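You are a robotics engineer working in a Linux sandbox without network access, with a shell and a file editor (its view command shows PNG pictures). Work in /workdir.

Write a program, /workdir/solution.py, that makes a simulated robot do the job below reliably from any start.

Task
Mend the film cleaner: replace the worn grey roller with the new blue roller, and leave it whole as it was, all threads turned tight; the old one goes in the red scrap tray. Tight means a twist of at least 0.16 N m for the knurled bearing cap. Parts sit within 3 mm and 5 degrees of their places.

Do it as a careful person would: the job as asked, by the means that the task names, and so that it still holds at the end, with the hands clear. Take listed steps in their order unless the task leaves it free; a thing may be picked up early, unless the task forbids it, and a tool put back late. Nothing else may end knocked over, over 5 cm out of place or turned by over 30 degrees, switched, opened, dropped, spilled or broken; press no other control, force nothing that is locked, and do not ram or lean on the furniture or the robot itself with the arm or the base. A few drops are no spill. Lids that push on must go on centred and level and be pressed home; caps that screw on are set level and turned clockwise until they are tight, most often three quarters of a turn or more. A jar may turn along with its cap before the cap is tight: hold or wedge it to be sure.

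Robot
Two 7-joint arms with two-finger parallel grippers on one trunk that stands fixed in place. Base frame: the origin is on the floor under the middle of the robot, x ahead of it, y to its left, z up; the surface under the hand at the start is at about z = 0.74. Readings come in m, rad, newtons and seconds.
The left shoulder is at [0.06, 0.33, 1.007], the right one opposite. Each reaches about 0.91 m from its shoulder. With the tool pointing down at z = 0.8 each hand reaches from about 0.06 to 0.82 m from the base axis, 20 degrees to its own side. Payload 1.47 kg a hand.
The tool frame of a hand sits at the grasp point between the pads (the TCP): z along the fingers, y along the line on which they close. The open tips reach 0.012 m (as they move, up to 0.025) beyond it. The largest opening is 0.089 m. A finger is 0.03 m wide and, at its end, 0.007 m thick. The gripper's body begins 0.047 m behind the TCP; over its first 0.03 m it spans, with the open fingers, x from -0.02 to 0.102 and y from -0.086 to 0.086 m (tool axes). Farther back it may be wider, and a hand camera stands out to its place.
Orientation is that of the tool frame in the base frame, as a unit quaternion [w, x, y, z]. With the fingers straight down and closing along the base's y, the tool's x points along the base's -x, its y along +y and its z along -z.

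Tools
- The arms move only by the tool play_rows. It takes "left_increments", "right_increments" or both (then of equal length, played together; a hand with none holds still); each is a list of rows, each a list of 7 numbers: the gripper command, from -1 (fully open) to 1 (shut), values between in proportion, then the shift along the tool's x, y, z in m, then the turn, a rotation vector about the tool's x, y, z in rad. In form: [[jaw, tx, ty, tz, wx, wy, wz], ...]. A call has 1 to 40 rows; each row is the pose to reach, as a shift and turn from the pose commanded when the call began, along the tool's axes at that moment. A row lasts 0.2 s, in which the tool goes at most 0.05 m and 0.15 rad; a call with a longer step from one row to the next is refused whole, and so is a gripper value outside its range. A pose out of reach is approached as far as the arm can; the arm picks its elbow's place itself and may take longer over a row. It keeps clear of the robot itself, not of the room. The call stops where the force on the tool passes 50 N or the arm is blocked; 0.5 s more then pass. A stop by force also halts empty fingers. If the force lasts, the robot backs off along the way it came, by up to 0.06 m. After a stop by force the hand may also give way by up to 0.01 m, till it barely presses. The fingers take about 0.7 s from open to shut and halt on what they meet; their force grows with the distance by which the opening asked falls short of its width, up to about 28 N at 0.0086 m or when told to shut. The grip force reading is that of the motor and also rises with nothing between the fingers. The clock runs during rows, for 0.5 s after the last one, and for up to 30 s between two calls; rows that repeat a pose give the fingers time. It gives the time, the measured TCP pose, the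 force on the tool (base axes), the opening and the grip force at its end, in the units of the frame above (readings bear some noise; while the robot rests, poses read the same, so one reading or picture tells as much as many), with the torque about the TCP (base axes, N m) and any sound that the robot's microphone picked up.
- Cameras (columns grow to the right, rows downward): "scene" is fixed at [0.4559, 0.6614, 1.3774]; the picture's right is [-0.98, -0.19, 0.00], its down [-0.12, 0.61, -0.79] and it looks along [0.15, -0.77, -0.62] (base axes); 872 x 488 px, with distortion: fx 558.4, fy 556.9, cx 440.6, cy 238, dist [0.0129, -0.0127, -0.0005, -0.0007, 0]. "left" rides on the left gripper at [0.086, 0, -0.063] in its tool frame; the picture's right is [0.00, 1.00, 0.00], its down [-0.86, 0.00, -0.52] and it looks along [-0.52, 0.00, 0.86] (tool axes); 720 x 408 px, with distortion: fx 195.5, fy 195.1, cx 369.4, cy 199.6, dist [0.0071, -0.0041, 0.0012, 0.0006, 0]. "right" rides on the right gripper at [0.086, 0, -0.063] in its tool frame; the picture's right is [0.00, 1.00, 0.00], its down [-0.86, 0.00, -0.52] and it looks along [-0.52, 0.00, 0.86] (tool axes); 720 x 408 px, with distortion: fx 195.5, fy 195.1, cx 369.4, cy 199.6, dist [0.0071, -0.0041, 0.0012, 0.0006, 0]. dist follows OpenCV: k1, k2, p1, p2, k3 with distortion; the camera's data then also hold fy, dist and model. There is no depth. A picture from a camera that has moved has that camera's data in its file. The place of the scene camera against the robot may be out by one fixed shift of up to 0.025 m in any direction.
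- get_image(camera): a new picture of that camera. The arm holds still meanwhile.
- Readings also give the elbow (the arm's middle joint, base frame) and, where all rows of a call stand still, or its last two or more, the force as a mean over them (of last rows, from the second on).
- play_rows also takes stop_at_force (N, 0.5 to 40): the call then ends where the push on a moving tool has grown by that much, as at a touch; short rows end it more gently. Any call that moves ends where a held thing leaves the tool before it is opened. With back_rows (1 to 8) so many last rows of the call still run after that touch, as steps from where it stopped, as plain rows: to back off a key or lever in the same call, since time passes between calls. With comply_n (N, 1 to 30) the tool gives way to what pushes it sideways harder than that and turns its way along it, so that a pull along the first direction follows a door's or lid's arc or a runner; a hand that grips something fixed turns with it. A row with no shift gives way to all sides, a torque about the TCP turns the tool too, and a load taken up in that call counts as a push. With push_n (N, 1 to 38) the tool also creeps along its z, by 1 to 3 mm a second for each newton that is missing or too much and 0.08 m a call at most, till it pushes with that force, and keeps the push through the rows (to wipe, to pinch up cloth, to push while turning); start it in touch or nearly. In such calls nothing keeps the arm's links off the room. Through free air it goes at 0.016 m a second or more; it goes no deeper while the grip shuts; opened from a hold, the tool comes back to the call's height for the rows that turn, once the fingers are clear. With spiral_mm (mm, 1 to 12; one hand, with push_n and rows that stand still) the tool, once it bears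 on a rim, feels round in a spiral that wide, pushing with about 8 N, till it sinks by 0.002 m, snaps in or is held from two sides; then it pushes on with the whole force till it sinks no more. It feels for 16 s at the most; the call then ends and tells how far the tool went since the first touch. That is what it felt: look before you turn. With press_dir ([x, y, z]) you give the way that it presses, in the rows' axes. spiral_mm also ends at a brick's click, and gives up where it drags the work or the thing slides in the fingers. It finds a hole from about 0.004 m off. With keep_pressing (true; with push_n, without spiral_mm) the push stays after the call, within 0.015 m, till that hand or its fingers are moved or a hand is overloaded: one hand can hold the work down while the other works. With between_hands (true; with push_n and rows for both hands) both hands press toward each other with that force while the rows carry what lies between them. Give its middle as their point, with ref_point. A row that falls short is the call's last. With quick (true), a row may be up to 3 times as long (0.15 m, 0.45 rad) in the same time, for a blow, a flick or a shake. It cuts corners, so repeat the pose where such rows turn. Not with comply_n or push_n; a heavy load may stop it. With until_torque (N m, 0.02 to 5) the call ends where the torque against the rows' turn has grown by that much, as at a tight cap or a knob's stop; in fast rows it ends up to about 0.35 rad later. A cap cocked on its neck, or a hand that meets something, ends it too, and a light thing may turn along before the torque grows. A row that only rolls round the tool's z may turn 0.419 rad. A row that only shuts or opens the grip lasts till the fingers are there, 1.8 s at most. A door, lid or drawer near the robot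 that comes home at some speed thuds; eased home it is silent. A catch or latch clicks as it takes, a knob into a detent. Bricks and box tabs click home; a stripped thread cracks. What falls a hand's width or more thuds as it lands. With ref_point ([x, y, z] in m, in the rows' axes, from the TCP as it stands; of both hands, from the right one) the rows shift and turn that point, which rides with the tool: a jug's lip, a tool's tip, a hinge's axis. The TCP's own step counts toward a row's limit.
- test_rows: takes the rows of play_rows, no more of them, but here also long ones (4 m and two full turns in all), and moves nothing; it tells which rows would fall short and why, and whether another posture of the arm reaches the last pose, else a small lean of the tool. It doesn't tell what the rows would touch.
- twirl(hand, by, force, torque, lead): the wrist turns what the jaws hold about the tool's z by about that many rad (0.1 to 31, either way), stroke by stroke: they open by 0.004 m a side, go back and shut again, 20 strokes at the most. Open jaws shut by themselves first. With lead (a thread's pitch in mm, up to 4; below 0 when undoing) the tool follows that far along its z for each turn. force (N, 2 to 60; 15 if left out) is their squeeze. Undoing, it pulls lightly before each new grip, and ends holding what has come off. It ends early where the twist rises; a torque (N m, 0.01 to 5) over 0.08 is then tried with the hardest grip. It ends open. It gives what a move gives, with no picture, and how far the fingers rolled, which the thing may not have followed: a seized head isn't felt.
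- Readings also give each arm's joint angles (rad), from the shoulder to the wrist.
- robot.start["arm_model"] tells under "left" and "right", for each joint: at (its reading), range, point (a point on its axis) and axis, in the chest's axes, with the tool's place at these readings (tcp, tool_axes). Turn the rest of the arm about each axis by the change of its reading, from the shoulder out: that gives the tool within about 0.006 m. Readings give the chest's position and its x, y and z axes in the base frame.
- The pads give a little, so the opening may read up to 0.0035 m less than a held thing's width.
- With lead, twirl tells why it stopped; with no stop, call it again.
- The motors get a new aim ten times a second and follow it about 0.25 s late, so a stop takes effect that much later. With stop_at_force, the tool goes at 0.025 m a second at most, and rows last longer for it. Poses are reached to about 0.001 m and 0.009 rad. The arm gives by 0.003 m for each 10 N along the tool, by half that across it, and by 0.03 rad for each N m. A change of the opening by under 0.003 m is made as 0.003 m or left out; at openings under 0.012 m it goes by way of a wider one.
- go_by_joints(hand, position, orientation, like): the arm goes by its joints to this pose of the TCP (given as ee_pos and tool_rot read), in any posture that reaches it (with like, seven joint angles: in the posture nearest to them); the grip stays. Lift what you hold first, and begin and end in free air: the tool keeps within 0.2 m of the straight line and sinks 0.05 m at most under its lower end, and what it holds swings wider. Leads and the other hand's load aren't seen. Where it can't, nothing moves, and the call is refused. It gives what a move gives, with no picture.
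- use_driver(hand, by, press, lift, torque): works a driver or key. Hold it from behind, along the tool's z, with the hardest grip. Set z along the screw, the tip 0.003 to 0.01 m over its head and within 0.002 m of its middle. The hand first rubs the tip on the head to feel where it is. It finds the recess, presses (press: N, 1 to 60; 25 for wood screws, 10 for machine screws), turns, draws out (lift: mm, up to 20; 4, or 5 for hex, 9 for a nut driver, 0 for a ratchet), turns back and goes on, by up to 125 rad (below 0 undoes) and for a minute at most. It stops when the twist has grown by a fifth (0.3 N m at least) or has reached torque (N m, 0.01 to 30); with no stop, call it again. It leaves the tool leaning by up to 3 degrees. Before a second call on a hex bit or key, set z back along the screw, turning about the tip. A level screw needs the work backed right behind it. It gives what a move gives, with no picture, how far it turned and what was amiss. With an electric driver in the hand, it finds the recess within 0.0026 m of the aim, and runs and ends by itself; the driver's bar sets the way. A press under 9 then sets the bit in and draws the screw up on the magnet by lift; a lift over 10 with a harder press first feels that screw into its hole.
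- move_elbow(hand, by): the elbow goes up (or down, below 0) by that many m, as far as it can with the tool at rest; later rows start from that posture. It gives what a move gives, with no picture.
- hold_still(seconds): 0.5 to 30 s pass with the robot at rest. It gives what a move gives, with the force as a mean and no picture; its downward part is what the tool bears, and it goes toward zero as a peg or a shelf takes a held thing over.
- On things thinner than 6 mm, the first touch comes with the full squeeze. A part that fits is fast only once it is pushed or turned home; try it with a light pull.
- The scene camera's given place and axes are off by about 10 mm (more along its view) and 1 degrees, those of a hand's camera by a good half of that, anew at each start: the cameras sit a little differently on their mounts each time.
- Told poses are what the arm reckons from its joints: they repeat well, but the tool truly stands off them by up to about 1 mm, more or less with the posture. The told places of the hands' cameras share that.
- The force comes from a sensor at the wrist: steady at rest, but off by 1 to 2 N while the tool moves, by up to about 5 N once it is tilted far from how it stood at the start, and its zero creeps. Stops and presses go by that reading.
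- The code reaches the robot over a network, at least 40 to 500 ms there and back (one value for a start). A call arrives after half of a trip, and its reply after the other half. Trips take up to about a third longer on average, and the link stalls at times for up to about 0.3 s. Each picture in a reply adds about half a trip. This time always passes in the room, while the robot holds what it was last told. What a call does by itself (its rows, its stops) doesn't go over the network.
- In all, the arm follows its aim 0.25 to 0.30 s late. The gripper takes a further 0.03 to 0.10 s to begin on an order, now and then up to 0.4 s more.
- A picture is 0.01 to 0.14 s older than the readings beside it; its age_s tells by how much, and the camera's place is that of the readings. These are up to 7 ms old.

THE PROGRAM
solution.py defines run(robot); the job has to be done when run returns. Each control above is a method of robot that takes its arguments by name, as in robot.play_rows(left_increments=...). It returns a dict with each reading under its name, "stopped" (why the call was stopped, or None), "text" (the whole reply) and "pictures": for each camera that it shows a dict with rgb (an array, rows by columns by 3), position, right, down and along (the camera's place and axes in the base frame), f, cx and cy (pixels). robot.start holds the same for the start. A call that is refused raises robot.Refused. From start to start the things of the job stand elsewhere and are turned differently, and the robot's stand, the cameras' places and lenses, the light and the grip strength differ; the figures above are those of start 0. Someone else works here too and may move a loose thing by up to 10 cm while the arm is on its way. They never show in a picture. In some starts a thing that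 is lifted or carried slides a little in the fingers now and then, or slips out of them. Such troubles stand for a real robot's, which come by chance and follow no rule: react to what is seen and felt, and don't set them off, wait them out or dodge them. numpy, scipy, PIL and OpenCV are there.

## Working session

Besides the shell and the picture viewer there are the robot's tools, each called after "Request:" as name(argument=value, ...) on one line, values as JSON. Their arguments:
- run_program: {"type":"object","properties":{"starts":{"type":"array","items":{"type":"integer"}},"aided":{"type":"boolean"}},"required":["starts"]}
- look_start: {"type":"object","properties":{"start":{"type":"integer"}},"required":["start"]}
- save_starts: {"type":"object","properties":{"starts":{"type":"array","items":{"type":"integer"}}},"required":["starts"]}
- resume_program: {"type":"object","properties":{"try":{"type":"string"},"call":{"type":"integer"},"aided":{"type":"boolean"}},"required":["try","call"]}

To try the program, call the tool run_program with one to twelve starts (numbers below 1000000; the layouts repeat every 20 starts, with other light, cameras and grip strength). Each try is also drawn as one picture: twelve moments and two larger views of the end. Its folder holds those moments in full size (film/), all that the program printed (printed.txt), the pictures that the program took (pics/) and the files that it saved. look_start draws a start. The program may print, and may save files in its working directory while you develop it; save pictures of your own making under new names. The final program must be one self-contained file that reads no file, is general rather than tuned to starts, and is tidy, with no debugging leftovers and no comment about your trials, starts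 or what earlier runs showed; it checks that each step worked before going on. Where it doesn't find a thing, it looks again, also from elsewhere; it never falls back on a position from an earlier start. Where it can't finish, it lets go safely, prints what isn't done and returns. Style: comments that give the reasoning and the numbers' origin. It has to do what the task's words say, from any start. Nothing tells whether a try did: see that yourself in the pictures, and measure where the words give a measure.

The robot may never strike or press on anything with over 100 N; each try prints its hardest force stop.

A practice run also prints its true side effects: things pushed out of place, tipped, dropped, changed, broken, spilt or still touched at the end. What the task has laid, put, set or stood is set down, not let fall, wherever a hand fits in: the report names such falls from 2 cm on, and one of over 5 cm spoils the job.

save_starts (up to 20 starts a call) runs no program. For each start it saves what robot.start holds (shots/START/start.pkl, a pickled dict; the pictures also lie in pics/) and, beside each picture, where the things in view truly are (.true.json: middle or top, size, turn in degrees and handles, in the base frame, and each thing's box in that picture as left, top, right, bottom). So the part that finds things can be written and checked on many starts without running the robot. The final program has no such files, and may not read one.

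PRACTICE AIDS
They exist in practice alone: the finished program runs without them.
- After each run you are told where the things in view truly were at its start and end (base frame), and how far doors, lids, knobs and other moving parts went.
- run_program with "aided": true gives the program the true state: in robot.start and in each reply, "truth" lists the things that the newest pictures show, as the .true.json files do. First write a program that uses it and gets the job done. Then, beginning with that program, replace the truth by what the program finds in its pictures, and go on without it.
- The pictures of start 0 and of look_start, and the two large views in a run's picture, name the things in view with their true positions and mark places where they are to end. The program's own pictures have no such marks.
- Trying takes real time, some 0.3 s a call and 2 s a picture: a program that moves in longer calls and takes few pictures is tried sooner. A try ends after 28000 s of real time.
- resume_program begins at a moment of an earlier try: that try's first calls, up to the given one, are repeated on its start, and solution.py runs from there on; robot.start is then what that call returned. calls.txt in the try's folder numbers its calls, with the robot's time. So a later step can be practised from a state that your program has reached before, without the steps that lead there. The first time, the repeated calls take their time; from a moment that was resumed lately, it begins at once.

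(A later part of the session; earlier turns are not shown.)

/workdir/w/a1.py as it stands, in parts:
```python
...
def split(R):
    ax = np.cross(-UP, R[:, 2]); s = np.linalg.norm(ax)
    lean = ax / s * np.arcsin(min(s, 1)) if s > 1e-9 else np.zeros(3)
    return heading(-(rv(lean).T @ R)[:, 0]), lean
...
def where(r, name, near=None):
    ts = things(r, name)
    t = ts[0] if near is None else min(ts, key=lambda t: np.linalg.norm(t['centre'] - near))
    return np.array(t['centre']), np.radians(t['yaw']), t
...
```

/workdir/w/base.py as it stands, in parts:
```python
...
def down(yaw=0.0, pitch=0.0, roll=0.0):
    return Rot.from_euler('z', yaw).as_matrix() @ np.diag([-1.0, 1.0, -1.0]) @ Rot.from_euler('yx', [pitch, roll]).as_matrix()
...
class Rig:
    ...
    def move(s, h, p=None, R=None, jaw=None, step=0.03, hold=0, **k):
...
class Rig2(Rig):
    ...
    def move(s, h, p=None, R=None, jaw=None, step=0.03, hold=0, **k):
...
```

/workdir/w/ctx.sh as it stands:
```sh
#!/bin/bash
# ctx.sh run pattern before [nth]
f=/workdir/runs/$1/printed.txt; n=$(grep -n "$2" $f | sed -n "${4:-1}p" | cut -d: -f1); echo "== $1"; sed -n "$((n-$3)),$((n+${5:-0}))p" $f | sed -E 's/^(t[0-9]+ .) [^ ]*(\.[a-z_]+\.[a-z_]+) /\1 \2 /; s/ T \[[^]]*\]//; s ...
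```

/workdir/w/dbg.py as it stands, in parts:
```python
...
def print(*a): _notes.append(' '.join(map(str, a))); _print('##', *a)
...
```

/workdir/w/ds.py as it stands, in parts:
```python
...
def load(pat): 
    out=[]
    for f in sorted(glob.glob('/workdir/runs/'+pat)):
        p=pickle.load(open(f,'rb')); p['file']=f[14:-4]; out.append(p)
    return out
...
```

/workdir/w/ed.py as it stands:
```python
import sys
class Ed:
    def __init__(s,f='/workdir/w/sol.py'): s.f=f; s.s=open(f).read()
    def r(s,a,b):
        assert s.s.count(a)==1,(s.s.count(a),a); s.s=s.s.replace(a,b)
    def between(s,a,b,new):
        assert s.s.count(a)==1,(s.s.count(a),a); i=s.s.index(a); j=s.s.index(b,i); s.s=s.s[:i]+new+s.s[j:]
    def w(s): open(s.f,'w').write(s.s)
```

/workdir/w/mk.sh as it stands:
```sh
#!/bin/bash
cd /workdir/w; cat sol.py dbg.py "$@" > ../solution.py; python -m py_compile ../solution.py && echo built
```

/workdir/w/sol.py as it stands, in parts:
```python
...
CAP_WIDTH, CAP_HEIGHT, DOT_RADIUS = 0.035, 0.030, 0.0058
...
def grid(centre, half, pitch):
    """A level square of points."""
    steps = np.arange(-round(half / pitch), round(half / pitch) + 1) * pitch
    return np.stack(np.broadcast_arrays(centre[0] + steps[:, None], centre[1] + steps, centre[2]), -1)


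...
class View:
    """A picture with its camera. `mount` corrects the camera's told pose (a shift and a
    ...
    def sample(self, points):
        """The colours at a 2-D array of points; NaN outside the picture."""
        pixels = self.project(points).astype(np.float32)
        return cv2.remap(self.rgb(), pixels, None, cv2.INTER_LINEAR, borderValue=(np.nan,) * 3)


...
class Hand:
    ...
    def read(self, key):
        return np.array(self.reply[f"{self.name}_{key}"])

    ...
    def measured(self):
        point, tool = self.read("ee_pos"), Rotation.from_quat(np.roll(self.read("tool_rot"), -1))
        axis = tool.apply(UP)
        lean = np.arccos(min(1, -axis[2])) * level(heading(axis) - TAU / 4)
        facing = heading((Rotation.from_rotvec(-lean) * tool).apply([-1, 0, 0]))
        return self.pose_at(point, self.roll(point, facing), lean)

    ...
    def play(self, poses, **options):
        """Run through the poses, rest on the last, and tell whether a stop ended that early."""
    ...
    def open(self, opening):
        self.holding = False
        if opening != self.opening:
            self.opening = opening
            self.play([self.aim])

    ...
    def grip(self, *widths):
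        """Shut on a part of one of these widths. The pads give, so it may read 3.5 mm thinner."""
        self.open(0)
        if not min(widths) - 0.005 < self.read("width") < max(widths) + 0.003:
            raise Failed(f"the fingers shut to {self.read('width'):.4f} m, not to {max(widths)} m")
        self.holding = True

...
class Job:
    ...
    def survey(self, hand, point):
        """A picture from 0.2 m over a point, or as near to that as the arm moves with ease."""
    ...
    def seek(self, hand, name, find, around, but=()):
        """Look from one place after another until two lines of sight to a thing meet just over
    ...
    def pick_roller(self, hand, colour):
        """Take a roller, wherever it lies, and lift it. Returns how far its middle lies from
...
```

```bash
cd /workdir/w; ./ctx.sh 016_start35 "slipped out" 9 3; ./ctx.sh 016_start40 "slipped out" 8 3; ./ctx.sh 016_start43 "slipped out" 8 2; ./ctx.sh 016_start41 "slipped out" 5 1;  ./ctx.sh 016_start35 "binds" 12 1 14
```

```text
== 016_start35
t474 l .pick_roller.go [0.4834 0.2003 0.808 4.3986] e [-0.1 0.1 -0. ] [0 0 3] F [ 0.4 0.2 -0.2] w 0.0888 j [-0.1 0.2 0.4 1.7] 
LOOK 42 fit_blue_roller.pick_roller
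 measure_blue_roller [ 0.4854 0.2041 0.7556 1.2549 -0.0144] err [ 0.4 -0.9 -0.4]
t476 l .straddle.open [0.4833 0.2003 0.8082 4.3986] e [-0.1 0. 0.2] [0 0 2] F [ 0.3 0.2 -0.2] w 0.054 j [-0.1 0.2 0.4 1.7] 
t477 l .straddle.go [0.4852 0.2043 0.8079 4.3986] e [-0.2 0.2 -0.1] [2 0 3] F [ 0.2 0.3 -0.4] w 0.054 j [-0.1 0.2 0.4 1.6] 
t480 l .straddle.feel [0.4857 0.2037 0.7666 4.3986] e [ 0.3 -0.4 -0. ] [2 0 3] F [-0.1 0. -0.3] w 0.054 j [-0.1 0.3 0.4 1.7] IH [ 1. -1. 10.6] y72 t12 z0.756
t482 l .grip.open [0.4858 0.2039 0.7669 4.3986] e [ 0.3 -0.1 0.3] [1 1 0] F [-0.1 1.1 -0.4] w 0.0316 j [-0.1 0.3 0.4 1.7] IH [ 1.4 0.8 10.9] y72 t12 z0.756
t486 l .pick_roller.feel [0.4856 0.2044 0.8277 4.3986] e [0.1 0.4 0.1] [1 0 2] F [ 0. 0.7 -3.2] w 0.0316 j [-0.1 0.1 0.4 1.6] IH [ 0.7 0.2 10.7] y72 t12 z0.817
t489 l .carry_roller.go [0.5851 0.0831 0.828 4.7124] e [-0.2 -0.3 0.4] [-4 0 -6] F [ 0.4 -0.1 0. ] w 0.0 j [0.1 0.6 0.4 2.2] the held thing left the tool; 
## Trying to fit the blue roller: the part slipped out of the fingers.
== 016_start40
t435 l .pick_roller.go [0.5388 0.1867 0.8093 2.6158] e [0.3 0.5 0.2] [-2 -1 2] F [-0.3 -0.3 -0.2] w 0.0889 j [ 0.1 0.3 0.2 -0.2] 
LOOK 39 fit_blue_roller.pick_roller
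 measure_blue_roller [ 0.5413 0.1852 0.757 2.5991 -0.0135] err [0.3 0.2 1. ]
t437 l .straddle.open [0.5388 0.1866 0.8094 2.6158] e [0.2 0.2 0.2] [-1 -1 2] F [-0.3 -0.2 -0.2] w 0.054 j [ 0.1 0.3 0.2 -0.2] 
t439 l .straddle.go [0.5408 0.1853 0.8093 2.6031] e [-0.5 0.1 0.1] [ 4 2 -1] F [-0.1 -0.2 0.1] w 0.054 j [ 0.1 0.3 0.2 -0.2] 
t442 l .straddle.feel [0.5416 0.1851 0.7674 2.6031] e [ 0.3 -0.1 -0.6] [ 4 2 -1] F [-0.2 0. -0.1] w 0.054 j [ 0.1 0.4 0.2 -0.1] IH [-0.5 0.4 11.4] y-31 t174 z0.756
t443 l .grip.open [0.5414 0.1843 0.7677 2.6031] e [ 0. -0.9 -0.1] [ 3 -3 -1] F [-1.8 -2.1 1. ] w 0.0317 j [ 0.1 0.4 0.2 -0.1] IH [-1.6 0.1 11.7] y-31 t173 z0.756
t446 l .pick_roller.feel [0.5418 0.185 0.818 2.6031] e [ 0.4 -0.2 -10.1] [ 3 1 -2] F [-0.4 -0.1 0.1] w 0.0 j [ 0.1 0.3 0.2 -0.2] : the held thing left the tool; 
## Trying to fit the blue roller: the part slipped out of the fingers.
== 016_start43
LOOK 28 scrap_grey_roller.pick_roller.approach
 find_bars grey [0.637 0.0399 0.782 1.5708] err [ 4. 3.9 10. ]
t295 r .pick_roller.go [0.6371 0.0395 0.8324 1.5694] e [ 0.1 -0.4 0.4] [-1 1 -1] F [-0.1 -0.2 -0.1] w 0.0888 j [ 0.6 0.9 -0.1 2.1] 
t297 r .straddle.open [0.6371 0.0395 0.8315 1.5694] e [ 0.1 -0.2 -0.6] [-1 1 -1] F [-0.1 -0.2 0. ] w 0.054 j [ 0.6 0.9 -0.1 2.1] 
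t298 r .straddle.go [0.6366 0.0403 0.8321 1.5694] e [-0.4 0.4 -0. ] [-1 1 -1] F [-0.2 -0.1 -0.2] w 0.054 j [ 0.6 0.9 -0.1 2.1] 
t301 r .straddle.feel [0.6367 0.0399 0.785 1.5694] e [-0.3 0. -0. ] [-1 1 -1] F [-0.2 -0.1 0. ] w 0.054 j [ 0.6 1. -0.1 2.1] IH [ 3.9 3.7 13. ] y-89 t4 z0.772
t302 r .grip.open [0.6364 0.0403 0.7852 1.5708] e [-0.5 0.4 0.2] [0 2 0] F [-0.8 0.8 0.1] w 0.0319 j [ 0.6 1. -0.1 2.1] IH [ 4.3 0.4 13.2] y-90 t1 z0.772
t305 r .pick_roller.feel [0.637 0.0399 0.828 1.5694] e [0.1 0. 0.5] [-1 1 -1] F [ 0.1 -0.3 -0.2] w 0.0 j [ 0.6 0.9 -0.1 2.1] ): the held thing left the tool 
## Trying to lay the grey roller in the tray: the part slipped out of the fingers.
== 016_start41
t230 r .straddle.go [0.5803 0.0353 0.8226 1.5736] e [0.3 0.4 0. ] [ 1 -3 0] F [-0.6 0.3 -0.5] w 0.0535 j [ 0.7 0.7 -0.1 2.1] 
t233 r .straddle.feel [0.5797 0.035 0.7841 1.5736] e [-0.3 0.1 0.2] [ 1 -3 0] F [-0.5 0.6 -0.2] w 0.0535 j [ 0.7 0.8 -0.1 2.1] IH [-0. -0.3 11.1] y-90 t5 z0.773
t234 r .grip.open [0.5799 0.0349 0.7842 1.5736] e [ 0. -0. 0.2] [ 0 -2 0] F [ 0.3 -0.2 -0.3] w 0.0317 j [ 0.7 0.8 -0.1 2.1] IH [-0.1 -0.1 11.2] y-90 t5 z0.773
t237 r .pick_roller.feel [0.5801 0.0349 0.8281 1.5736] e [ 0.2 -0. 0.2] [ 0 -2 0] F [-0.4 0.5 -3.1] w 0.0317 j [ 0.7 0.7 -0.1 2.1] IH [-0.1 0.1 11.1] y-90 t5 z0.817
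t238 r .carry_roller.go [0.5346 0.0345 0.8277 1.5736] e [-0.4 -0.3 -0.2] [ 0 -2 0] F [ 0. 0.3 -3.1] w 0.0317 j [ 0.8 0.6 -0.1 2.2] IH [ 0.5 -0.4 11.7] y-90 t5 z0.816
## Trying to lay the grey roller in the tray: the part slipped out of the fingers.
== 016_start35
t689 r .pick_cap.go [0.4997 0.0194 0.8328 5.3854] e [-0.2 0.2 0.2] [1 1 0] F [-0.2 -0.2 -0.5] w 0.034 j [ 0.1 0.6 0.6 -1.3] IH [ 1.7 0.4 16.8] y-39 t0 z0.816
t691 r .travel.go [ 0.631 -0.0205 0.8327 6.0908] e [0.3 0.6 0.1] [1 0 2] F [-0.2 -0.2 -0.4] w 0.034 j [ 0.1 0.9 0.7 -2.2] IH [ 1. 0.3 16.7] y1 t0 z0.816
t693 r .start_cap.feel [ 0.6302 -0.0207 0.8198 6.0888] e [-0.5 0.4 11.2] [-1 0 0] F [ 0. -0.3 -0.1] w 0.034 j [ 0.1 0.9 0.7 -2.2] : the force on the tool changed IH [ 1.5 1.4 16.8] y1 t0 z0.803
LOOK 57 refit_cap.start_cap.cap_stands
 find_dots [ 0.6341 -0.0209 0.8131] err [ 5.1 -1.9 -4.9]
t711 r refit_cap.start_cap [ 0.6312 -0.0213 0.8152 6.0687] e [ 0.5 -0.2 -4.6] [-21 12 -5] F [3.4 5.3 3.9] w 0.034 j [ 0.1 0.9 0.6 -2.1] IH [ 1.5 0.8 17.2] y1 t0 z0.798
LOOK 58 refit_cap.start_cap.cap_stands
 find_dots [ 0.6292 -0.0206 0.8131] err [-0.8 -0.6 0.1]
t714 r .regrip.open [ 0.6312 -0.0212 0.8151 6.0687] e [ 0. 0.1 -0.1] [ 0 -2 0] F [-0.3 0. 0.1] w 0.0468 j [ 0.1 0.9 0.6 -2.1] IH [ 1.5 0.7 17.1] y1 t0 z0.798
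t715 r refit_cap.regrip [ 0.6288 -0.0239 0.8111 6.0868] e [-1.9 -2.8 -5. ] [-3 -9 11] F [-0.2 -0.1 0.2] w 0.0468 j [ 0.1 0.9 0.6 -2.2] IH [-0.5 4.2 13.1] y1 t0 z0.798
t717 r .grip.open [ 0.629 -0.0208 0.8116 6.0868] e [-1.1 1.2 -2.8] [-2 4 4] F [1.9 5.2 0.1] w 0.0336 j [ 0.1 0.9 0.6 -2.2] IH [-0.9 1. 13.6] y2 t0 z0.798
t720 r refit_cap.screw [ 0.6319 -0.0203 0.8117 3.7471] e [ 1.8 1.7 -0.4] [2562 14 -6] F [-1.3 -0.1 1.3] w 0.0336 j [ 0.3 0.8 0.2 -0. ] : the torque grew by the amount IH [-1.5 -1.2 13.7] y-131 t0 z0.798
## Trying to screw the right cap tight: the cap binds after 0.4 turns.
t721 r let_go.feel [ 0.6319 -0.0202 0.8117 3.7446] e [ 0. 0.1 48.1] [-3 -2 -1] F [-0.5 -0.3 0.3] w 0.0336 j [ 0.3 0.8 0.2 -0. ] : the force on the tool changed IH [-1.6 -1.2 13.7] y-132 t0 z0.798
t722 r let_go.open [ 0.6318 -0.0202 0.8117 3.7446] e [-0.1 0.1 0. ] [-3 -2 -1] F [-0.2 -0.2 0.1] w 0.0516 j [ 0.3 0.8 0.2 -0. ] IH [-1.5 -1.1 13.7] y-132 t0 z0.798
t724 r .travel.go [ 0.6316 -0.0203 0.8525 3.7446] e [-0.3 0. -0.1] [-3 -2 -1] F [-0.3 0. -0.1] w 0.0516 j [ 0.3 0.7 0.2 -0. ] 
t728 r .travel.go [ 0.5611 -0.491 0.9473 2.9452] e [ 1.2 -0.9 0.3] [4 0 4] F [-0.4 0. -0.1] w 0.0516 j [-0.2 0.2 -0.1 -0.1] 
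t733 r .travel.go [ 0.6328 -0.021 0.8526 3.6345] e [2.1 0.1 0. ] [-3 1 -4] F [-0.4 0.3 0.2] w 0.0516 j [0.3 0.8 0.3 0.1] 
t734 r .travel.go [ 0.632 -0.0215 0.8453 3.6325] e [ 1.3 -0.4 -0.3] [-5 -1 -2] F [-0.4 -0.1 -0.1] w 0.0516 j [0.3 0.8 0.3 0.1] 
LOOK 59 refit_cap.pick_cap.find.approach
 find_dots [ 0.6272 -0.0223 0.8086] err [-2.8 -2.3 -4.4]
t736 r .straddle.open [ 0.6321 -0.0214 0.8454 3.6325] e [ 0.9 -0.2 -0.1] [-4 -1 -2] F [-0.3 -0.2 -0.1] w 0.0548 j [0.3 0.8 0.3 0.1] 
t737 r .straddle.go [ 0.6321 -0.0214 0.8454 3.6325] e [ 1.4 -0.3 -0.1] [-5 -1 -2] F [-0.3 -0.1 -0.1] w 0.0548 j [0.3 0.8 0.3 0.1] 
t740 r .straddle.feel [ 0.6315 -0.0212 0.8117 3.6408] e [ 0.8 -0.1 0.1] [ 3 -1 -2] F [-0.3 0.1 0.1] w 0.0548 j [0.3 0.8 0.3 0.1] IH [-0.8 -1.8 13.7] y-132 t0 z0.798
t743 r .unscrew.regrip [ 0.6306 -0.0207 0.812 1.1882] e [-0.1 0.4 0.4] [ 2 3 -1] F [-0.3 -0.1 0.1] w 0.0548 j [ 0.6 0.8 -0.2 2.4] IH [-0.4 0.8 14. ] y-132 t0 z0.798
t744 r .grip.open [ 0.6306 -0.021 0.8118 1.1882] e [-0.1 -0.1 0.1] [1 2 0] F [-0.2 -0.1 0.2] w 0.034 j [ 0.6 0.8 -0.2 2.4] IH [-0.7 0.9 13.8] y-131 t0 z0.798
t748 r .unscrew.screw [ 0.6311 -0.021 0.8129 6.0888] e [ 0.4 -0.1 0. ] [-1 1 4] F [-0.2 0. -0.6] w 0.034 j [ 0. 0.9 0.7 -2.1] IH [ 1.2 0.7 13.9] y149 t0 z0.799
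```

```bash
cd /workdir/w; ls ../runs/016_start47/ | head -80 | tr '\n' ' '; ls ../runs/016_start47/pics | head -5; cat mont.py
```

```text
calls.txt film film.png p_000_l_locate_cleaner.seek.survey.pkl p_001_l_locate_cleaner.seek.survey.pkl p_002_l_measure_cap.sight.pkl p_003_l_measure_cap.sight.pkl p_004_l_measure_cap.sight.pkl p_005_l_measure_cap.sight.pkl p_006_l_measure_cap.sight.pkl p_007_l_measure_cap.sight.pkl p_008_l_remove_cap.free_spot.survey.pkl p_009_l_remove_cap.pick_cap.find.approach.pkl p_010_l_remove_cap.pkl p_011_r_measure_cap.sight.pkl p_012_r_measure_cap.sight.pkl p_013_r_measure_cap.sight.pkl p_014_r_measure_cap.sight.pkl p_015_r_measure_cap.sight.pkl p_016_r_measure_cap.sight.pkl p_017_r_remove_cap.free_spot.survey.pkl p_018_r_remove_cap.pick_cap.find.approach.pkl p_019_r_remove_cap.pkl p_020_r_scrap_grey_roller.seek.survey.pkl p_021_r_scrap_grey_roller.seek.survey.pkl p_022_r_scrap_grey_roller.pick_roller.approach.pkl p_023_r_scrap_grey_roller.seek.survey.pkl p_024_r_scrap_grey_roller.seek.survey.pkl p_025_r_scrap_grey_roller.pick_roller.approach.pkl p_026_r_scrap_grey_roller.pick_roller.approach.seek.survey.pkl p_027_r_scrap_grey_roller.pick_roller.approach.seek.survey.pkl p_028_r_scrap_grey_roller.pick_roller.approach.pkl p_029_r_scrap_grey_roller.pkl p_030_r_scrap_grey_roller.survey.pkl p_031_l_fit_blue_roller.pick_roller.seek.survey.pkl p_032_l_fit_blue_roller.pick_roller.seek.survey.pkl p_033_l_fit_blue_roller.pick_roller.approach.pkl p_034_l_fit_blue_roller.pick_roller.pkl p_035_l_fit_blue_roller.pick_roller.approach.pkl p_036_l_fit_blue_roller.pick_roller.approach.seek.survey.pkl p_037_l_fit_blue_roller.pick_roller.approach.seek.survey.pkl p_038_l_fit_blue_roller.pick_roller.approach.seek.survey.pkl p_039_l_fit_blue_roller.pick_roller.approach.pkl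 p_040_l_fit_blue_roller.pick_roller.pkl p_041_l_fit_blue_roller.pkl p_042_l_fit_blue_roller.pkl p_043_l_refit_cap.pick_cap.find.approach.pkl p_044_l_refit_cap.start_cap.cap_stands.pkl p_045_l_refit_cap.cap_stands.pkl p_046_r_refit_cap.pick_cap.find.approach.pkl p_047_r_refit_cap.start_cap.cap_stands.pkl p_048_r_refit_cap.cap_stands.pkl pics printed.txt solution.py 000_left.json
000_left.png
000_right.json
000_right.png
000_scene.json
import sys,pickle,numpy as np,cv2
# usage: mont.py out cols scale x0,y0,x1,y1|- files...
out,cols,sc,crop=sys.argv[1],int(sys.argv[2]),float(sys.argv[3]),sys.argv[4]
ims=[]
for f in sys.argv[5:]:
    im=pickle.load(open(f,'rb'))['rgb'][:,:,::-1] if f.endswith('pkl') else cv2.imread(f)
    if crop!='-':
        x0,y0,x1,y1=map(int,crop.split(',')); im=im[y0:y1,x0:x1]
    im=cv2.resize(np.ascontiguousarray(im),None,fx=sc,fy=sc,interpolation=cv2.INTER_CUBIC if sc>1 else cv2.INTER_AREA)
    cv2.putText(im,'/'.join(f.split('/')[-3:])[-40:],(3,12),0,0.4,(0,255,255),1)
    ims.append(im)
H=max(i.shape[0] for i in ims);W=max(i.shape[1] for i in ims)
ims=[np.pad(i,((0,H-i.shape[0]),(0,W-i.shape[1]),(0,0))) for i in ims]
while len(ims)%cols: ims.append(ims[0]*0)
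cv2.imwrite(out,np.vstack([np.hstack(ims[i:i+cols]) for i in range(0,len(ims),cols)]))
```

```bash
cd /workdir/w; python - <<'E'
import pickle,numpy as np,cv2,sol
ims=[]
for f,c in (('p_031_l_fit_blue_roller.pick_roller.seek.survey.pkl',[0.636,0.309,0.764]),('p_032_l_fit_blue_roller.pick_roller.seek.survey.pkl',[0.636,0.309,0.764]),('p_030_r_scrap_grey_roller.survey.pkl',[0.659,-0.224,0.76])):
    p=pickle.load(open('../runs/016_start47/'+f,'rb')); v=sol.View(p,p['mount'],p['gain'])
    g=sol.grid(np.array(c),0.14,0.0003); im=np.nan_to_num(v.sample(g)).clip(0,255).astype(np.uint8).transpose(1,0,2)[300:-300]
    ims.append(im[:,:,::-1])
cv2.imwrite('m.png',np.vstack(ims))
E
```

```text
(no output)
```

View /workdir/w/m.png

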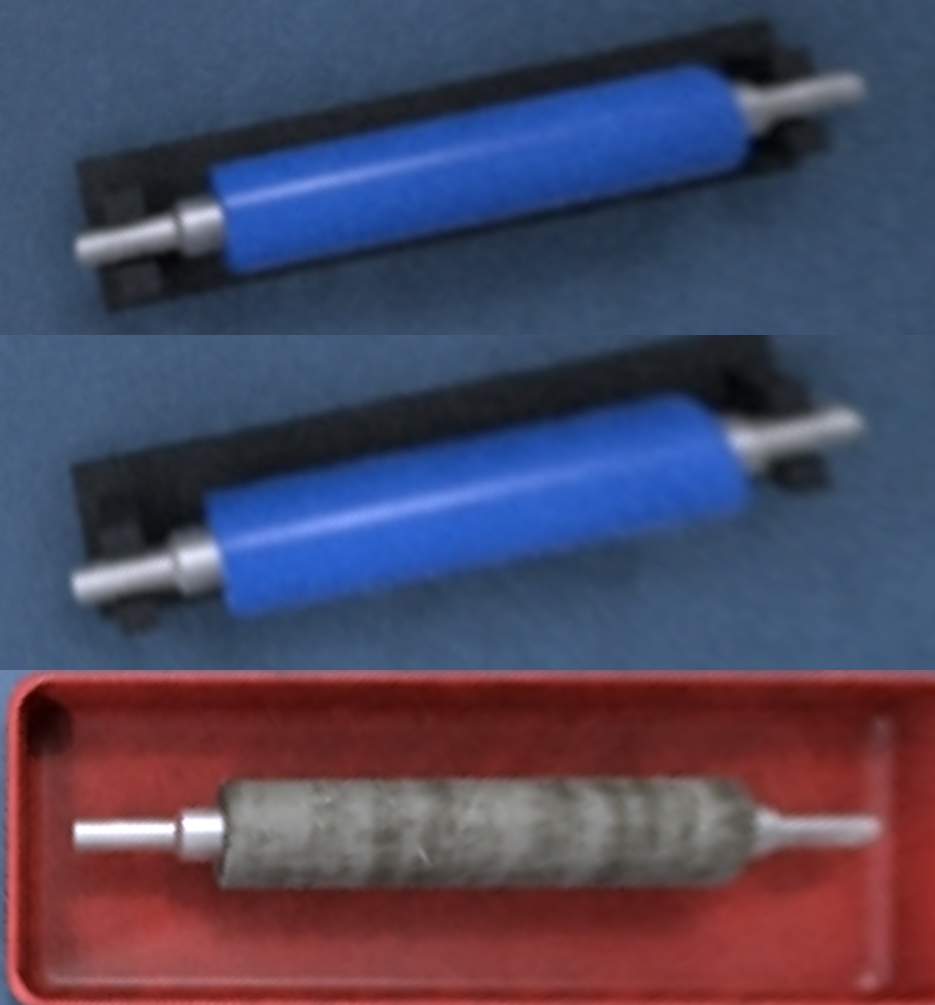

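```bash
cd /workdir/w; python - <<'E'
import glob,re,numpy as np
n=0;sp=0
for d in sorted(glob.glob('../runs/00[6-9]_*')+glob.glob('../runs/01[0-36]_*')):
    L=open(d+'/printed.txt').read().split('\n')
    for i,l in enumerate(L):
        if 'start_cap.feel' in l: n+=1
        if re.search(r'refit_cap.start_cap \[',l):
            sp+=1
            nx=[x for x in L[i+1:i+8] if 'refit_cap.regrip [' in x]
            st=re.search(r'j \[[^]]*\](.*?)(IH|$)',l).group(1)
            print(d[8:],l.split()[0],L[i-3].split()[0],'|',st,'|',re.search(r' e (\[[^]]*\])',nx[0]).group(1) if nx else None)
print(n,sp)
E
grep -n "spiral" ../runs/016_start35/calls.txt | cut -c1-400 | head
```

```text
008_start12 t350 t343 |   it sank and bears again, or is  | [ 0.2 -0.1  0.1]
009_start20 t437 t428 |  : it sank and bears again, or i  | [0.1 0.4 0.3]
009_start25 t472 t454 |    | [-1.8  3.4 -2.2]
009_start27 t475 t470 |  : it sank and bears again, or i  | [ 0.2 -0.4  0. ]
010_start46 t502 t496 |   it sank and bears again, or is  | [-0.1 -0.2 -0.2]
016_start35 t711 t693 |    | [-1.9 -2.8 -5. ]
016_start40 t607 t599 |  : it sank and bears again, or i  | [0.7 0.1 0.1]
79 7
```

```bash
cd /workdir/w; python - <<'E'
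from ed import Ed
e=Ed()
e.r('''            self.play(poses[first:first + 39])

''','''            self.play(poses[first:first + 39])
        self.settle()

    def settle(self):
        """Make up for an error of the reckoning, such as a push leaves; the hand must be free."""
        if np.linalg.norm((self.measured() - self.pose)[:3]) > 0.002:       # twice the arm's accuracy
            self.aim = self.measured()
            self.play([self.pose])

''')
e.r('''0.41)) + 1))
        self.grip(CAP_WIDTH)''','''0.41)) + 1))
        self.settle()
        self.grip(CAP_WIDTH)''')
e.w()
E
awk 'length>116{print FILENAME": "FNR": "length}' sol.py; python -m pyflakes sol.py 2>&1 | head; python -m pycodestyle --max-line-length=120 sol.py 2>&1 | head
```

```text
sol.py: 293: 121
sol.py: 485: 123
sol.py: 564: 125
python3.13: No module named pyflakes
python3.13: No module named pycodestyle
```

```bash
cd /workdir/w; cp sol.py old/sol_v3.py; cat > sol.py <<'EOF'
"""Mend the film cleaner: swap its worn grey roller for the new blue one.

The roller's axle lies in two slotted studs, each closed by a knurled screw cap. Each hand
unscrews the cap on its side and stands it on the table. The grey roller is laid in the red
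tray, the blue one in the slots, and each cap is screwed tight on its own stud again.

Everything is found with the hands' cameras, which are first calibrated on the brass dot that
marks the middle of a cap; heights and the studs' axes are then felt. A step that fails its
check is begun anew by looking for its part, which may have been moved, dropped or toppled.

Units are m, rad, N and N m, in the base frame.
"""
from contextlib import suppress
from functools import partial
from itertools import combinations, product

import cv2
import numpy as np
from scipy import ndimage
from scipy.optimize import least_squares
from scipy.spatial.transform import Rotation

TAU = 2 * np.pi
UP = np.array([0.0, 0.0, 1.0])

# The parts' sizes: the outer ones from their data, the others measured in pictures and by touch.
CAP_SPACING = 0.21
CAP_WIDTH, CAP_HEIGHT, DOT_RADIUS = 0.035, 0.030, 0.0058
CAP_TOP = 0.069                     # a tight cap's top over the table
PITCH, TURNS = 0.0015, 3            # the caps' thread
ON_THREAD = PITCH * TURNS           # a cap stands this much higher on the start of its thread
AXLE_HEIGHT = 0.033                 # a fitted roller's axis over the table
ROLLER_RADIUS, ROLLER_LENGTH, ROLLER_BEVEL = 0.016, 0.15, 0.0015        # the coloured sleeve alone
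TRAY_LENGTH, TRAY_WIDTH, TRAY_HEIGHT, TRAY_FLOOR = 0.28, 0.10, 0.028, 0.004


# ---------------------------------------------------------------- geometry

def unit(v):
    return v / np.linalg.norm(v, axis=-1, keepdims=True)


def level(angle):
    """The level direction(s) of that heading."""
    return np.stack([np.cos(angle), np.sin(angle), np.zeros_like(angle)], -1)


def heading(v):
    return float(np.arctan2(v[1], v[0]))


def spokes(count):
    return level(np.arange(count) * TAU / count)


def at(point, z):
    """The point at height z over or under a point or pose."""
    return np.array([point[0], point[1], z])


def raised(pose, z):
    """The same pose, with its angles, at height z."""
    return np.r_[pose[:2], z, pose[3:]]


def apart(a, b):
    """Distance as seen from above."""
    return float(np.hypot(a[0] - b[0], a[1] - b[1]))


def askew(a, b):
    """The angle between two lines of these headings."""
    return abs((a - b + TAU / 4) % np.pi - TAU / 4)


def nearest(things, point, within):
    things = [thing for thing in things if apart(thing, point) < within]
    return min(things, key=lambda thing: apart(thing, point), default=None)


def crossing(eye_a, point_a, eye_b, point_b):
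    """Where two lines of sight come closest, and by how much they miss each other."""
    ways = np.column_stack([point_a - eye_a, eye_b - point_b])
    s, t = np.linalg.lstsq(ways, eye_b - eye_a, rcond=None)[0]
    a, b = eye_a + s * ways[:, 0], eye_b - t * ways[:, 1]
    return (a + b) / 2, np.linalg.norm(a - b)


def grid(centre, half, pitch):
    """A level square of points."""
    steps = np.arange(-round(half / pitch), round(half / pitch) + 1) * pitch
    return np.stack(np.broadcast_arrays(centre[0] + steps[:, None], centre[1] + steps, centre[2]), -1)


def ring(inner, outer):
    """A ring-shaped mask for filtering pictures; the radii are in pixels."""
    radius = np.hypot(*np.mgrid[-outer:outer + 1, -outer:outer + 1])
    return ((radius >= inner) & (radius <= outer)).astype(np.uint8)


# ---------------------------------------------------------------- seeing
# Pictures are resampled on a level grid, where things have their true size. The colour limits
# lie between the colours measured on a thing and those on what is round it.

class View:
    """A picture with its camera. `mount` corrects the camera's told pose (a shift and a
    rotation vector in its own axes), `gain` its brightness and colour cast."""

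    def __init__(self, picture, mount, gain=1.0):
        self.picture, self.gain = picture, gain
        told = Rotation.from_matrix(np.column_stack([picture[k] for k in ("right", "down", "along")]))
        self.eye = picture["position"] + told.apply(mount[:3])
        self.axes = (told * Rotation.from_rotvec(mount[3:])).as_matrix()
        self.focal = np.array([picture["f"], picture.get("fy", picture["f"])])
        self.middle = np.array([picture["cx"], picture["cy"]])
        self.size = np.array(picture["rgb"].shape[1::-1])

    def rgb(self):
        return (self.picture["rgb"] * self.gain).astype(np.float32)

    def distort(self, xy):
        k1, k2, p1, p2, k3 = self.picture.get("dist", np.zeros(5))
        x, y = xy[..., 0], xy[..., 1]
        r2 = x * x + y * y
        radial = 1 + r2 * (k1 + r2 * (k2 + r2 * k3))
        return np.stack([x * radial + 2 * p1 * x * y + p2 * (r2 + 2 * x * x),
                         y * radial + 2 * p2 * x * y + p1 * (r2 + 2 * y * y)], -1)

    def project(self, points):
        local = (points - self.eye) @ self.axes
        limit = 0.6 * self.size / self.focal        # the lens model holds only near the picture
        xy = np.clip(local[..., :2] / np.maximum(local[..., 2:], 1e-4), -limit, limit)
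        return self.distort(xy) * self.focal + self.middle

    def rays(self, pixels):
        xy = seen = (pixels - self.middle) / self.focal
        for _ in range(8):                          # undo the distortion step by step
            xy = xy + seen - self.distort(xy)
        return unit(np.concatenate([xy, np.ones_like(xy[..., :1])], -1) @ self.axes.T)

    def on_plane(self, pixels, z):
        rays = self.rays(pixels)
        return self.eye + rays * (z - self.eye[2]) / np.minimum(rays[..., 2:], -0.01)

    def sample(self, points):
        """The colours at a 2-D array of points; NaN outside the picture."""
        pixels = self.project(points).astype(np.float32)
        return cv2.remap(self.rgb(), pixels, None, cv2.INTER_LINEAR, borderValue=(np.nan,) * 3)


def find_dots(view, around, reach):
    """The caps' dots within `reach` of a point, taken to lie at that point's height.

    Seen from straight above, a dot is brighter and yellower than the whole ring of dark knob
    11 to 12 mm from its middle. Both are ratios, so the light doesn't matter."""
    points = grid(around, reach + 0.014, 0.001)
    rgb = view.sample(points)
    log = np.log(cv2.GaussianBlur(np.nan_to_num(rgb), (0, 0), 1.2) + 10)        # 10 quiets the grain
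    red, yellow, knob = log[..., 0], log[..., 0] - log[..., 2], ring(11, 12)
    brighter = cv2.erode(red, ring(0, 2)) - cv2.dilate(red, knob)
    yellower = cv2.dilate(yellow, ring(0, 5)) - cv2.dilate(yellow, knob)
    in_view = cv2.dilate(np.isnan(rgb[..., 0]).astype(np.uint8), knob) == 0
    score = np.where((brighter > 0.1) & (yellower > 0.05) & in_view, brighter + yellower, 0)
    peaks = (score > 0.45) & (score == ndimage.maximum_filter(score, 25))
    dots = [centre_dot(view, point) for point in points[peaks]]
    return [dot for dot in dots if dot is not None]


def centre_dot(view, dot):
    """The middle of the dot's edge, traced on spokes; None unless it is round and of its size."""
    ways, radii = spokes(36), np.arange(0.002, 0.0105, 0.00025)
    for _ in range(3):
        red = view.sample(dot + ways[:, None] * radii[:, None])[..., 0]
        fall = -ndimage.gaussian_filter1d(red, 1.5, axis=1, order=1, mode="nearest")
        weight = np.maximum(fall - fall.max(1, keepdims=True) / 2, 1e-9)
        edge = weight @ radii / weight.sum(1)
        shift = 2 * edge @ ways / len(ways)
        if not np.linalg.norm(shift) < DOT_RADIUS:
            return None
        dot = dot + shift
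    is_round = np.std(edge - ways @ shift) < 0.0008         # about a pixel
    return dot if is_round and 0.65 < edge.mean() / DOT_RADIUS < 1.5 else None


def find_cleaners(view, around, reach):
    """The middle and heading of each pair of dots that lie as far apart as the two studs."""
    return [np.r_[(a + b) / 2, heading(a - b)] for a, b in combinations(find_dots(view, around, reach), 2)
            if abs(apart(a, b) - CAP_SPACING) < 0.025]      # an uncalibrated view's scale is a tenth off


def brass_patches(view, around, reach):
    """Each patch of brass near a point, as its points a millimetre apart."""
    points = grid(around, reach, 0.001)
    r, g, b = np.moveaxis(np.nan_to_num(view.sample(points)) + 5, -1, 0)
    brass = ndimage.binary_opening((g > 1.2 * b) & (r < 2 * g), ring(0, 2))
    labels, count = ndimage.label(ndimage.binary_closing(brass, ring(0, 3)))        # across a highlight
    return [points[labels == label] for label in range(1, count + 1)]


def find_toppled_caps(view, around, reach):
    """The middle of each patch as large as a cap's brass neck, which is 13 by 27 mm from the side."""
    return [patch.mean(0) for patch in brass_patches(view, around, reach) if 200 < len(patch) < 1500]


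def knob_side(view, neck):
    """The heading from a toppled cap's neck to its knob, seen from straight above; None if the
    neck shows round, for the cap is then upside down."""
    def unlike_knob(side):
        """The knob is a cold, dark grey. Its tint tells more than its brightness, which shade alters."""
        r, g, b = view.sample(grid(neck + CAP_HEIGHT / 2 * level(side), 0.006, 0.001)).mean((0, 1)) + 1
        return abs(np.log(g / 60)) + 3 * abs(np.log(b / r) - 0.14)

    patch = min(brass_patches(view, neck, 0.025), key=lambda patch: apart(patch.mean(0), neck))
    spread, ways = np.linalg.eigh(np.cov(patch[:, :2].T))
    if spread[0] > 0.6 * spread[1]:     # their ratio is 0.23 from the side, 1 from the end
        return None
    return min(heading(ways[:, 0]), heading(-ways[:, 0]), key=unlike_knob)


def calibrate(sightings, dot, height_doubt):
    """The camera's mount and a dot's place from (picture, pixel) sightings of that dot.

    Each term is divided by its expected size: 6 mm and half a degree for the mount, as the
    cameras' data say, and 0.2 mm plus 1 mrad for a line of sight."""
    def misfit(x):
        terms = [x[:3] / 0.006, x[3:6] / 0.009, (x[6:] - dot) / [0.03, 0.03, height_doubt]]
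        for picture, pixel in sightings:
            view = View(picture, x[:6])
            line = x[6:] - view.eye
            terms.append(np.cross(view.rays(pixel), line) / (0.0002 + 0.001 * np.linalg.norm(line)))
        return np.concatenate(terms)

    x = least_squares(misfit, np.r_[np.zeros(6), dot], loss="soft_l1", x_scale=0.005).x
    return x[:6], x[6:]


def blueness(rgb):
    """With the worn roller balanced to a grey of 120, this is 60 on the new roller in full
    light, 25 in the fingers' shade and 0 or less elsewhere, even on a bluish table."""
    return rgb[..., 2] - 1.35 * rgb[..., 1]


def likeness(rgb, colour):
    """From 0 to 1, how well each pixel suits the blue roller, the red tray or the grey roller."""
    r, g, b = np.moveaxis(rgb + 5, -1, 0)
    if colour == "blue":
        return np.clip((blueness(rgb) - 10) / 15, 0, 1)
    if colour == "red":
        return np.clip((r - g - abs(g - b) - 15) / 25, 0, 1)        # g - b takes brass and wood out
    # The cleaner's plate is a grey 0.13 colder than the roller's, and its highlights are brighter.
    tint = np.hypot(np.log(r / b) - 0.03, np.log(r / g) - 0.015)
    return np.clip((0.14 - tint) / 0.06, 0, 1) * (g > 45) * (g < 190)


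def find_bars(colour, view, around, reach):
    """x, y, z and heading of each roller or tray of that colour near a point, taken to lie at
    that point's height. Seen from straight above, the colour has to fill the thing's rectangle
    and to be missing from a band round it; a perfect match scores 1, a half-hidden one 0.5."""
    length, width = (TRAY_LENGTH, TRAY_WIDTH) if colour == "red" else (ROLLER_LENGTH, 2 * ROLLER_RADIUS)
    points = grid(around, reach + length / 2, 0.002)
    like = likeness(cv2.GaussianBlur(np.nan_to_num(view.sample(points)), (0, 0), 0.8), colour)
    offsets, angles, scores = grid(np.zeros(3), 0.65 * length, 0.002), np.arange(90) * np.pi / 90, []
    for angle in angles:
        beyond = np.maximum(abs(offsets @ level(angle)) - length / 2,
                            abs(offsets @ level(angle + TAU / 4)) - width / 2)
        inside = np.interp(beyond, [-0.004, 0], [1, 0])
        band = np.interp(beyond, [0, 0.004, 0.02], [0, 1, 0])
        scores.append(cv2.filter2D(like, -1, inside / inside.sum() - band / band.sum()))
    best = np.max(scores, 0)
    peaks = (best > 0.55) & (best == ndimage.maximum_filter(best, 41))
    return list(np.column_stack([points[peaks], angles[np.argmax(scores, 0)[peaks]]]))


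def finger_room(view, cap, facing):
    """The share of bare, bluish table where the open fingers would come down beside a cap."""
    places = [cap + side * 0.03 * level(facing + TAU / 4) for side in (-1, 1)]
    rgb = view.sample(np.vstack([grid(place, 0.012, 0.002) for place in places]))
    return np.mean((rgb[..., 2] > 1.3 * rgb[..., 0]) & (blueness(rgb) < 10))


def measure_blue_roller(view, guess):
    """The blue roller's exact x, y, z, heading and slope near a guess of the first four, or None.

    Its outline and that of a cylinder of its size must reach equally far in each direction of
    the picture, which holds however much of its middle the fingers hide."""
    blue = cv2.GaussianBlur(blueness(view.rgb()), (0, 0), 0.8)
    solid = cv2.dilate(cv2.erode(blue, ring(0, 2)), ring(0, 4)) > 13                # half that in shade
    halfway = (cv2.dilate(blue, ring(0, 3)) + cv2.erode(blue, ring(0, 3))) / 2      # up a blurred edge
    pixels = np.argwhere(solid & (blue > np.clip(halfway, 5, 35)))[:, ::-1]
    offsets = view.on_plane(pixels, guess[2]) - guess[:3]
    pixels = pixels[(abs(offsets @ level(guess[3])) < ROLLER_LENGTH)
                    & (abs(offsets @ level(guess[3] + TAU / 4)) < 2 * ROLLER_RADIUS)]
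    if len(pixels) < 500:                               # from close by it fills thousands
        return None
    ends = view.project(guess[:3] + np.outer([0.05, -0.05], level(guess[3])))
    ways = level(heading(ends[1] - ends[0]) + np.arange(72) * TAU / 72)[:, :2].T
    reach = (pixels @ ways).max(0) + 0.4                # the edge lies beyond the pixels' middles
    doubt = np.array([0.02, 0.02, 0.01, 0.2, 0.05])     # of the guess

    def misfit(x):
        *centre, angle, slope = np.r_[guess[:4], 0] + x * doubt
        axis, side = np.cos(slope) * level(angle) + np.sin(slope) * UP, level(angle + TAU / 4)
        circle = spokes(48)[:, :2] @ [side, np.cross(axis, side)]
        rims = [end * (ROLLER_LENGTH / 2 - ROLLER_BEVEL + cut) * axis + (ROLLER_RADIUS - cut) * circle
                for end in (-1, 1) for cut in (0, ROLLER_BEVEL)]
        return np.r_[(view.project(centre + np.vstack(rims)) @ ways).max(0) - reach, x]

    fit = least_squares(misfit, np.zeros(5), loss="soft_l1")
    return np.r_[guess[:4], 0] + fit.x * doubt if np.mean(abs(fit.fun)) < 2 else None      # pixels


# ---------------------------------------------------------------- moving

JAW_SPAN, CAMERA_OFFSET = 0.089, 0.086      # from the robot's data
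TIP_REACH = 0.024                           # shut fingertips beyond the TCP, measured by touch
LOOSE = 0.054                               # an opening that leaves 10 mm beside a cap or a roller
ROLL_STEP = 0.41                            # a row may roll by 0.419 rad
# The wrist's roll is counted from where the camera faces away from the shoulder, which is the
# last joint's dead zone. These bounds keep about 0.4 rad clear of that joint's stops.
ROLL_MIN, ROLL_MAX = 0.69, TAU - 0.69
STROKE = ROLL_MAX - ROLL_MIN
# Forces that end a move. The sensor errs by up to 2 N while the tool moves: TOUCH is just over
# that, and RUB also lets a finger or a part slide along what it grazes.
TOUCH, RUB = 3, 6


class Failed(Exception):
    """A step didn't work; the message says what was seen or felt."""


class Lost(Failed):
    """A thing wasn't found."""


def attitude(pose):
    """The tool's orientation. A pose is x, y, z, the heading that the hand's camera faces, and
    the lean from straight down as the x and y of a rotation vector."""
    return Rotation.from_rotvec([pose[4], pose[5], 0]) * Rotation.from_euler("yz", [np.pi, pose[3]])


class Hand:
    """An arm with its gripper and camera, moved by poses in the base frame."""

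    def __init__(self, robot, name):
        self.robot, self.name, self.reply = robot, name, robot.start
        self.side = 1 if name == "left" else -1
        self.shoulder = np.add(robot.start["chest position"], robot.start["arm_model"][name]["point"][0])
        self.home = self.shoulder + [0.5, 0.16 * self.side, -0.06]      # out of the other arm's way
        # `pose` is where the tool is meant to be. Rows count from the pose last commanded, which
        # the robot doesn't tell; `aim` is the reckoning of that.
        self.pose = self.aim = self.measured()
        self.opening, self.holding = JAW_SPAN, False
        self.mount, self.gain = np.zeros(6), 1.0

    def read(self, key):
        return np.array(self.reply[f"{self.name}_{key}"])

    def look(self):
        return View(self.robot.get_image(camera=self.name)["pictures"][self.name], self.mount, self.gain)

    def roll(self, point, facing):
        return (facing - heading(point[:3] - self.shoulder)) % TAU

    def either_roll(self, point, facing):
        """The roll for that facing if the wrist allows it, else for the opposite one."""
        roll = self.roll(point, facing)
        return roll if ROLL_MIN < roll < ROLL_MAX else (roll + np.pi) % TAU

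    def pose_at(self, point, roll, lean=(0, 0)):
        return np.r_[point[:3], heading(point[:3] - self.shoulder) + roll, lean[:2]]

    def measured(self):
        point, tool = self.read("ee_pos"), Rotation.from_quat(np.roll(self.read("tool_rot"), -1))
        axis = tool.apply(UP)
        lean = np.arccos(min(1, -axis[2])) * level(heading(axis) - TAU / 4)
        facing = heading((Rotation.from_rotvec(-lean) * tool).apply([-1, 0, 0]))
        return self.pose_at(point, self.roll(point, facing), lean)

    def reaches(self, pose):
        """By the arm's model, the wrist lies 0.247 m behind the TCP and 0.076 m off the tool's
        axis, and the straight arm spans 0.649 m; 0.019 m of that are kept in hand."""
        axis = attitude(pose).apply(UP)
        line = pose[:3] - 0.247 * axis - self.shoulder
        return np.hypot(line @ axis, np.linalg.norm(np.cross(line, axis)) - 0.076) < 0.63

    def astride(self, centre, facing, depth):
        """The pose that has a level rod `depth` beyond the TCP and the camera facing along it.
        Far out, the hand leans round the rod to reach it."""
        roll = self.either_roll(centre, facing)
        for angle in sorted(np.linspace(-0.4, 0.4, 41), key=abs):
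            pose = self.pose_at(centre, roll, angle * level(facing))
            # Leaning lowers one fingertip, about 0.02 m to the side, so the grip gets shallower.
            pose[:3] -= attitude(pose).apply(UP) * (depth + 0.02 * abs(angle))
            if self.reaches(pose):
                return pose
        raise Failed(f"the place is beyond the {self.name} hand's reach")

    def play(self, poses, **options):
        """Run through the poses, rest on the last, and tell whether a stop ended that early."""
        back, jaw = attitude(self.aim).inv(), 1 - 2 * self.opening / JAW_SPAN
        rows = [np.r_[jaw, back.apply(pose[:3] - self.aim[:3]), (back * attitude(pose)).as_rotvec()].tolist()
                for pose in [*poses, poses[-1]]]
        self.reply = self.robot.play_rows(**{f"{self.name}_increments": rows}, **options)
        stopped, measured = self.reply["stopped"], self.measured()
        error = measured - poses[-1]
        astray = np.linalg.norm(error[:3]) > 0.008 or np.linalg.norm(error[3:]) > 0.06      # more than it gives
        if stopped and "row's line" in stopped:         # a touch, always sought straight up or down
            self.pose = self.aim = raised(poses[-1], measured[2])
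        elif stopped or astray or "push_n" in options:
            self.pose = self.aim = measured
        else:       # an open hand shows errors of the reckoning; a third at a time evens out the noise
            self.pose, self.aim = poses[-1], poses[-1] + (0 if self.opening == 0 else error / 3)
        if self.holding and self.read("width") < 0.022:     # the thinnest part is 0.03 m
            self.holding = False
            raise Failed("the part slipped out of the fingers")
        if (stopped or astray) and not options:
            raise Failed(stopped or f"the {self.name} hand fell short of its pose")
        return bool(stopped)

    def go(self, pose):
        """Move straight through free air: within a row's limits of 0.05 m and 0.15 rad and a
        call's limit of 40 rows, and gently with a load."""
        way, step = pose - self.pose, 0.025 if self.holding else 0.04
        rows = max(1, np.linalg.norm(way[:3]) / step, np.linalg.norm(way[3:]) / 0.135)
        poses = np.linspace(self.pose, pose, int(np.ceil(rows)) + 1)[1:]
        for first in range(0, len(poses), 39):
            self.play(poses[first:first + 39])
        self.settle()

    def settle(self):
        """Make up for an error of the reckoning, such as a push leaves; the hand must be free."""
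        if np.linalg.norm((self.measured() - self.pose)[:3]) > 0.002:       # twice the arm's accuracy
            self.aim = self.measured()
            self.play([self.pose])

    def rise_to(self, z):
        self.go(raised(self.pose, z))

    def travel(self, pose, z):
        """Go there without passing lower than z on the way."""
        if self.pose[2] < z - 0.002:
            self.rise_to(z)
        if pose[2] < z - 0.002:
            self.go(raised(pose, z))
        self.go(pose)

    def feel(self, z, force):
        """Creep up or down to z, 4 mm a row; True if that much force stopped it sooner."""
        rows = min(39, int(abs(z - self.pose[2]) / 0.004) + 1)
        return self.play(np.linspace(self.pose, raised(self.pose, z), rows + 1)[1:], stop_at_force=force)

    def screw(self, angle, step=ROLL_STEP, **options):
        """Turn anticlockwise, rising as a cap's thread does; True if a stop ended that early."""
        end = self.pose + [0, 0, PITCH * angle / TAU, angle, 0, 0]
        return self.play(np.linspace(self.pose, end, int(np.ceil(abs(angle) / step)) + 1), **options)

    def open(self, opening):
        self.holding = False
        if opening != self.opening:
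            self.opening = opening
            self.play([self.aim])

    def straddle(self, poses, z, deeper=0.0):
        """Lower the fingers round a part, at the first of these poses where they get down far
        enough to grip it. From one pose to the next they go by way of height z."""
        self.open(LOOSE)
        for pose in poses:
            self.go(raised(pose, self.pose[2]))
            if not self.feel(pose[2] - deeper, RUB):
                return
            if self.pose[2] < pose[2] + 0.004:          # the tips stand on something low,
                self.rise_to(self.pose[2] + 0.004)      # and reach 3 mm farther as they shut
                return
            self.rise_to(z)
        raise Failed("the fingers land on something beside the part")

    def grip(self, *widths):
        """Shut on a part of one of these widths. The pads give, so it may read 3.5 mm thinner."""
        self.open(0)
        if not min(widths) - 0.005 < self.read("width") < max(widths) + 0.003:
            raise Failed(f"the fingers shut to {self.read('width'):.4f} m, not to {max(widths)} m")
        self.holding = True

    def regrip(self, point, roll):
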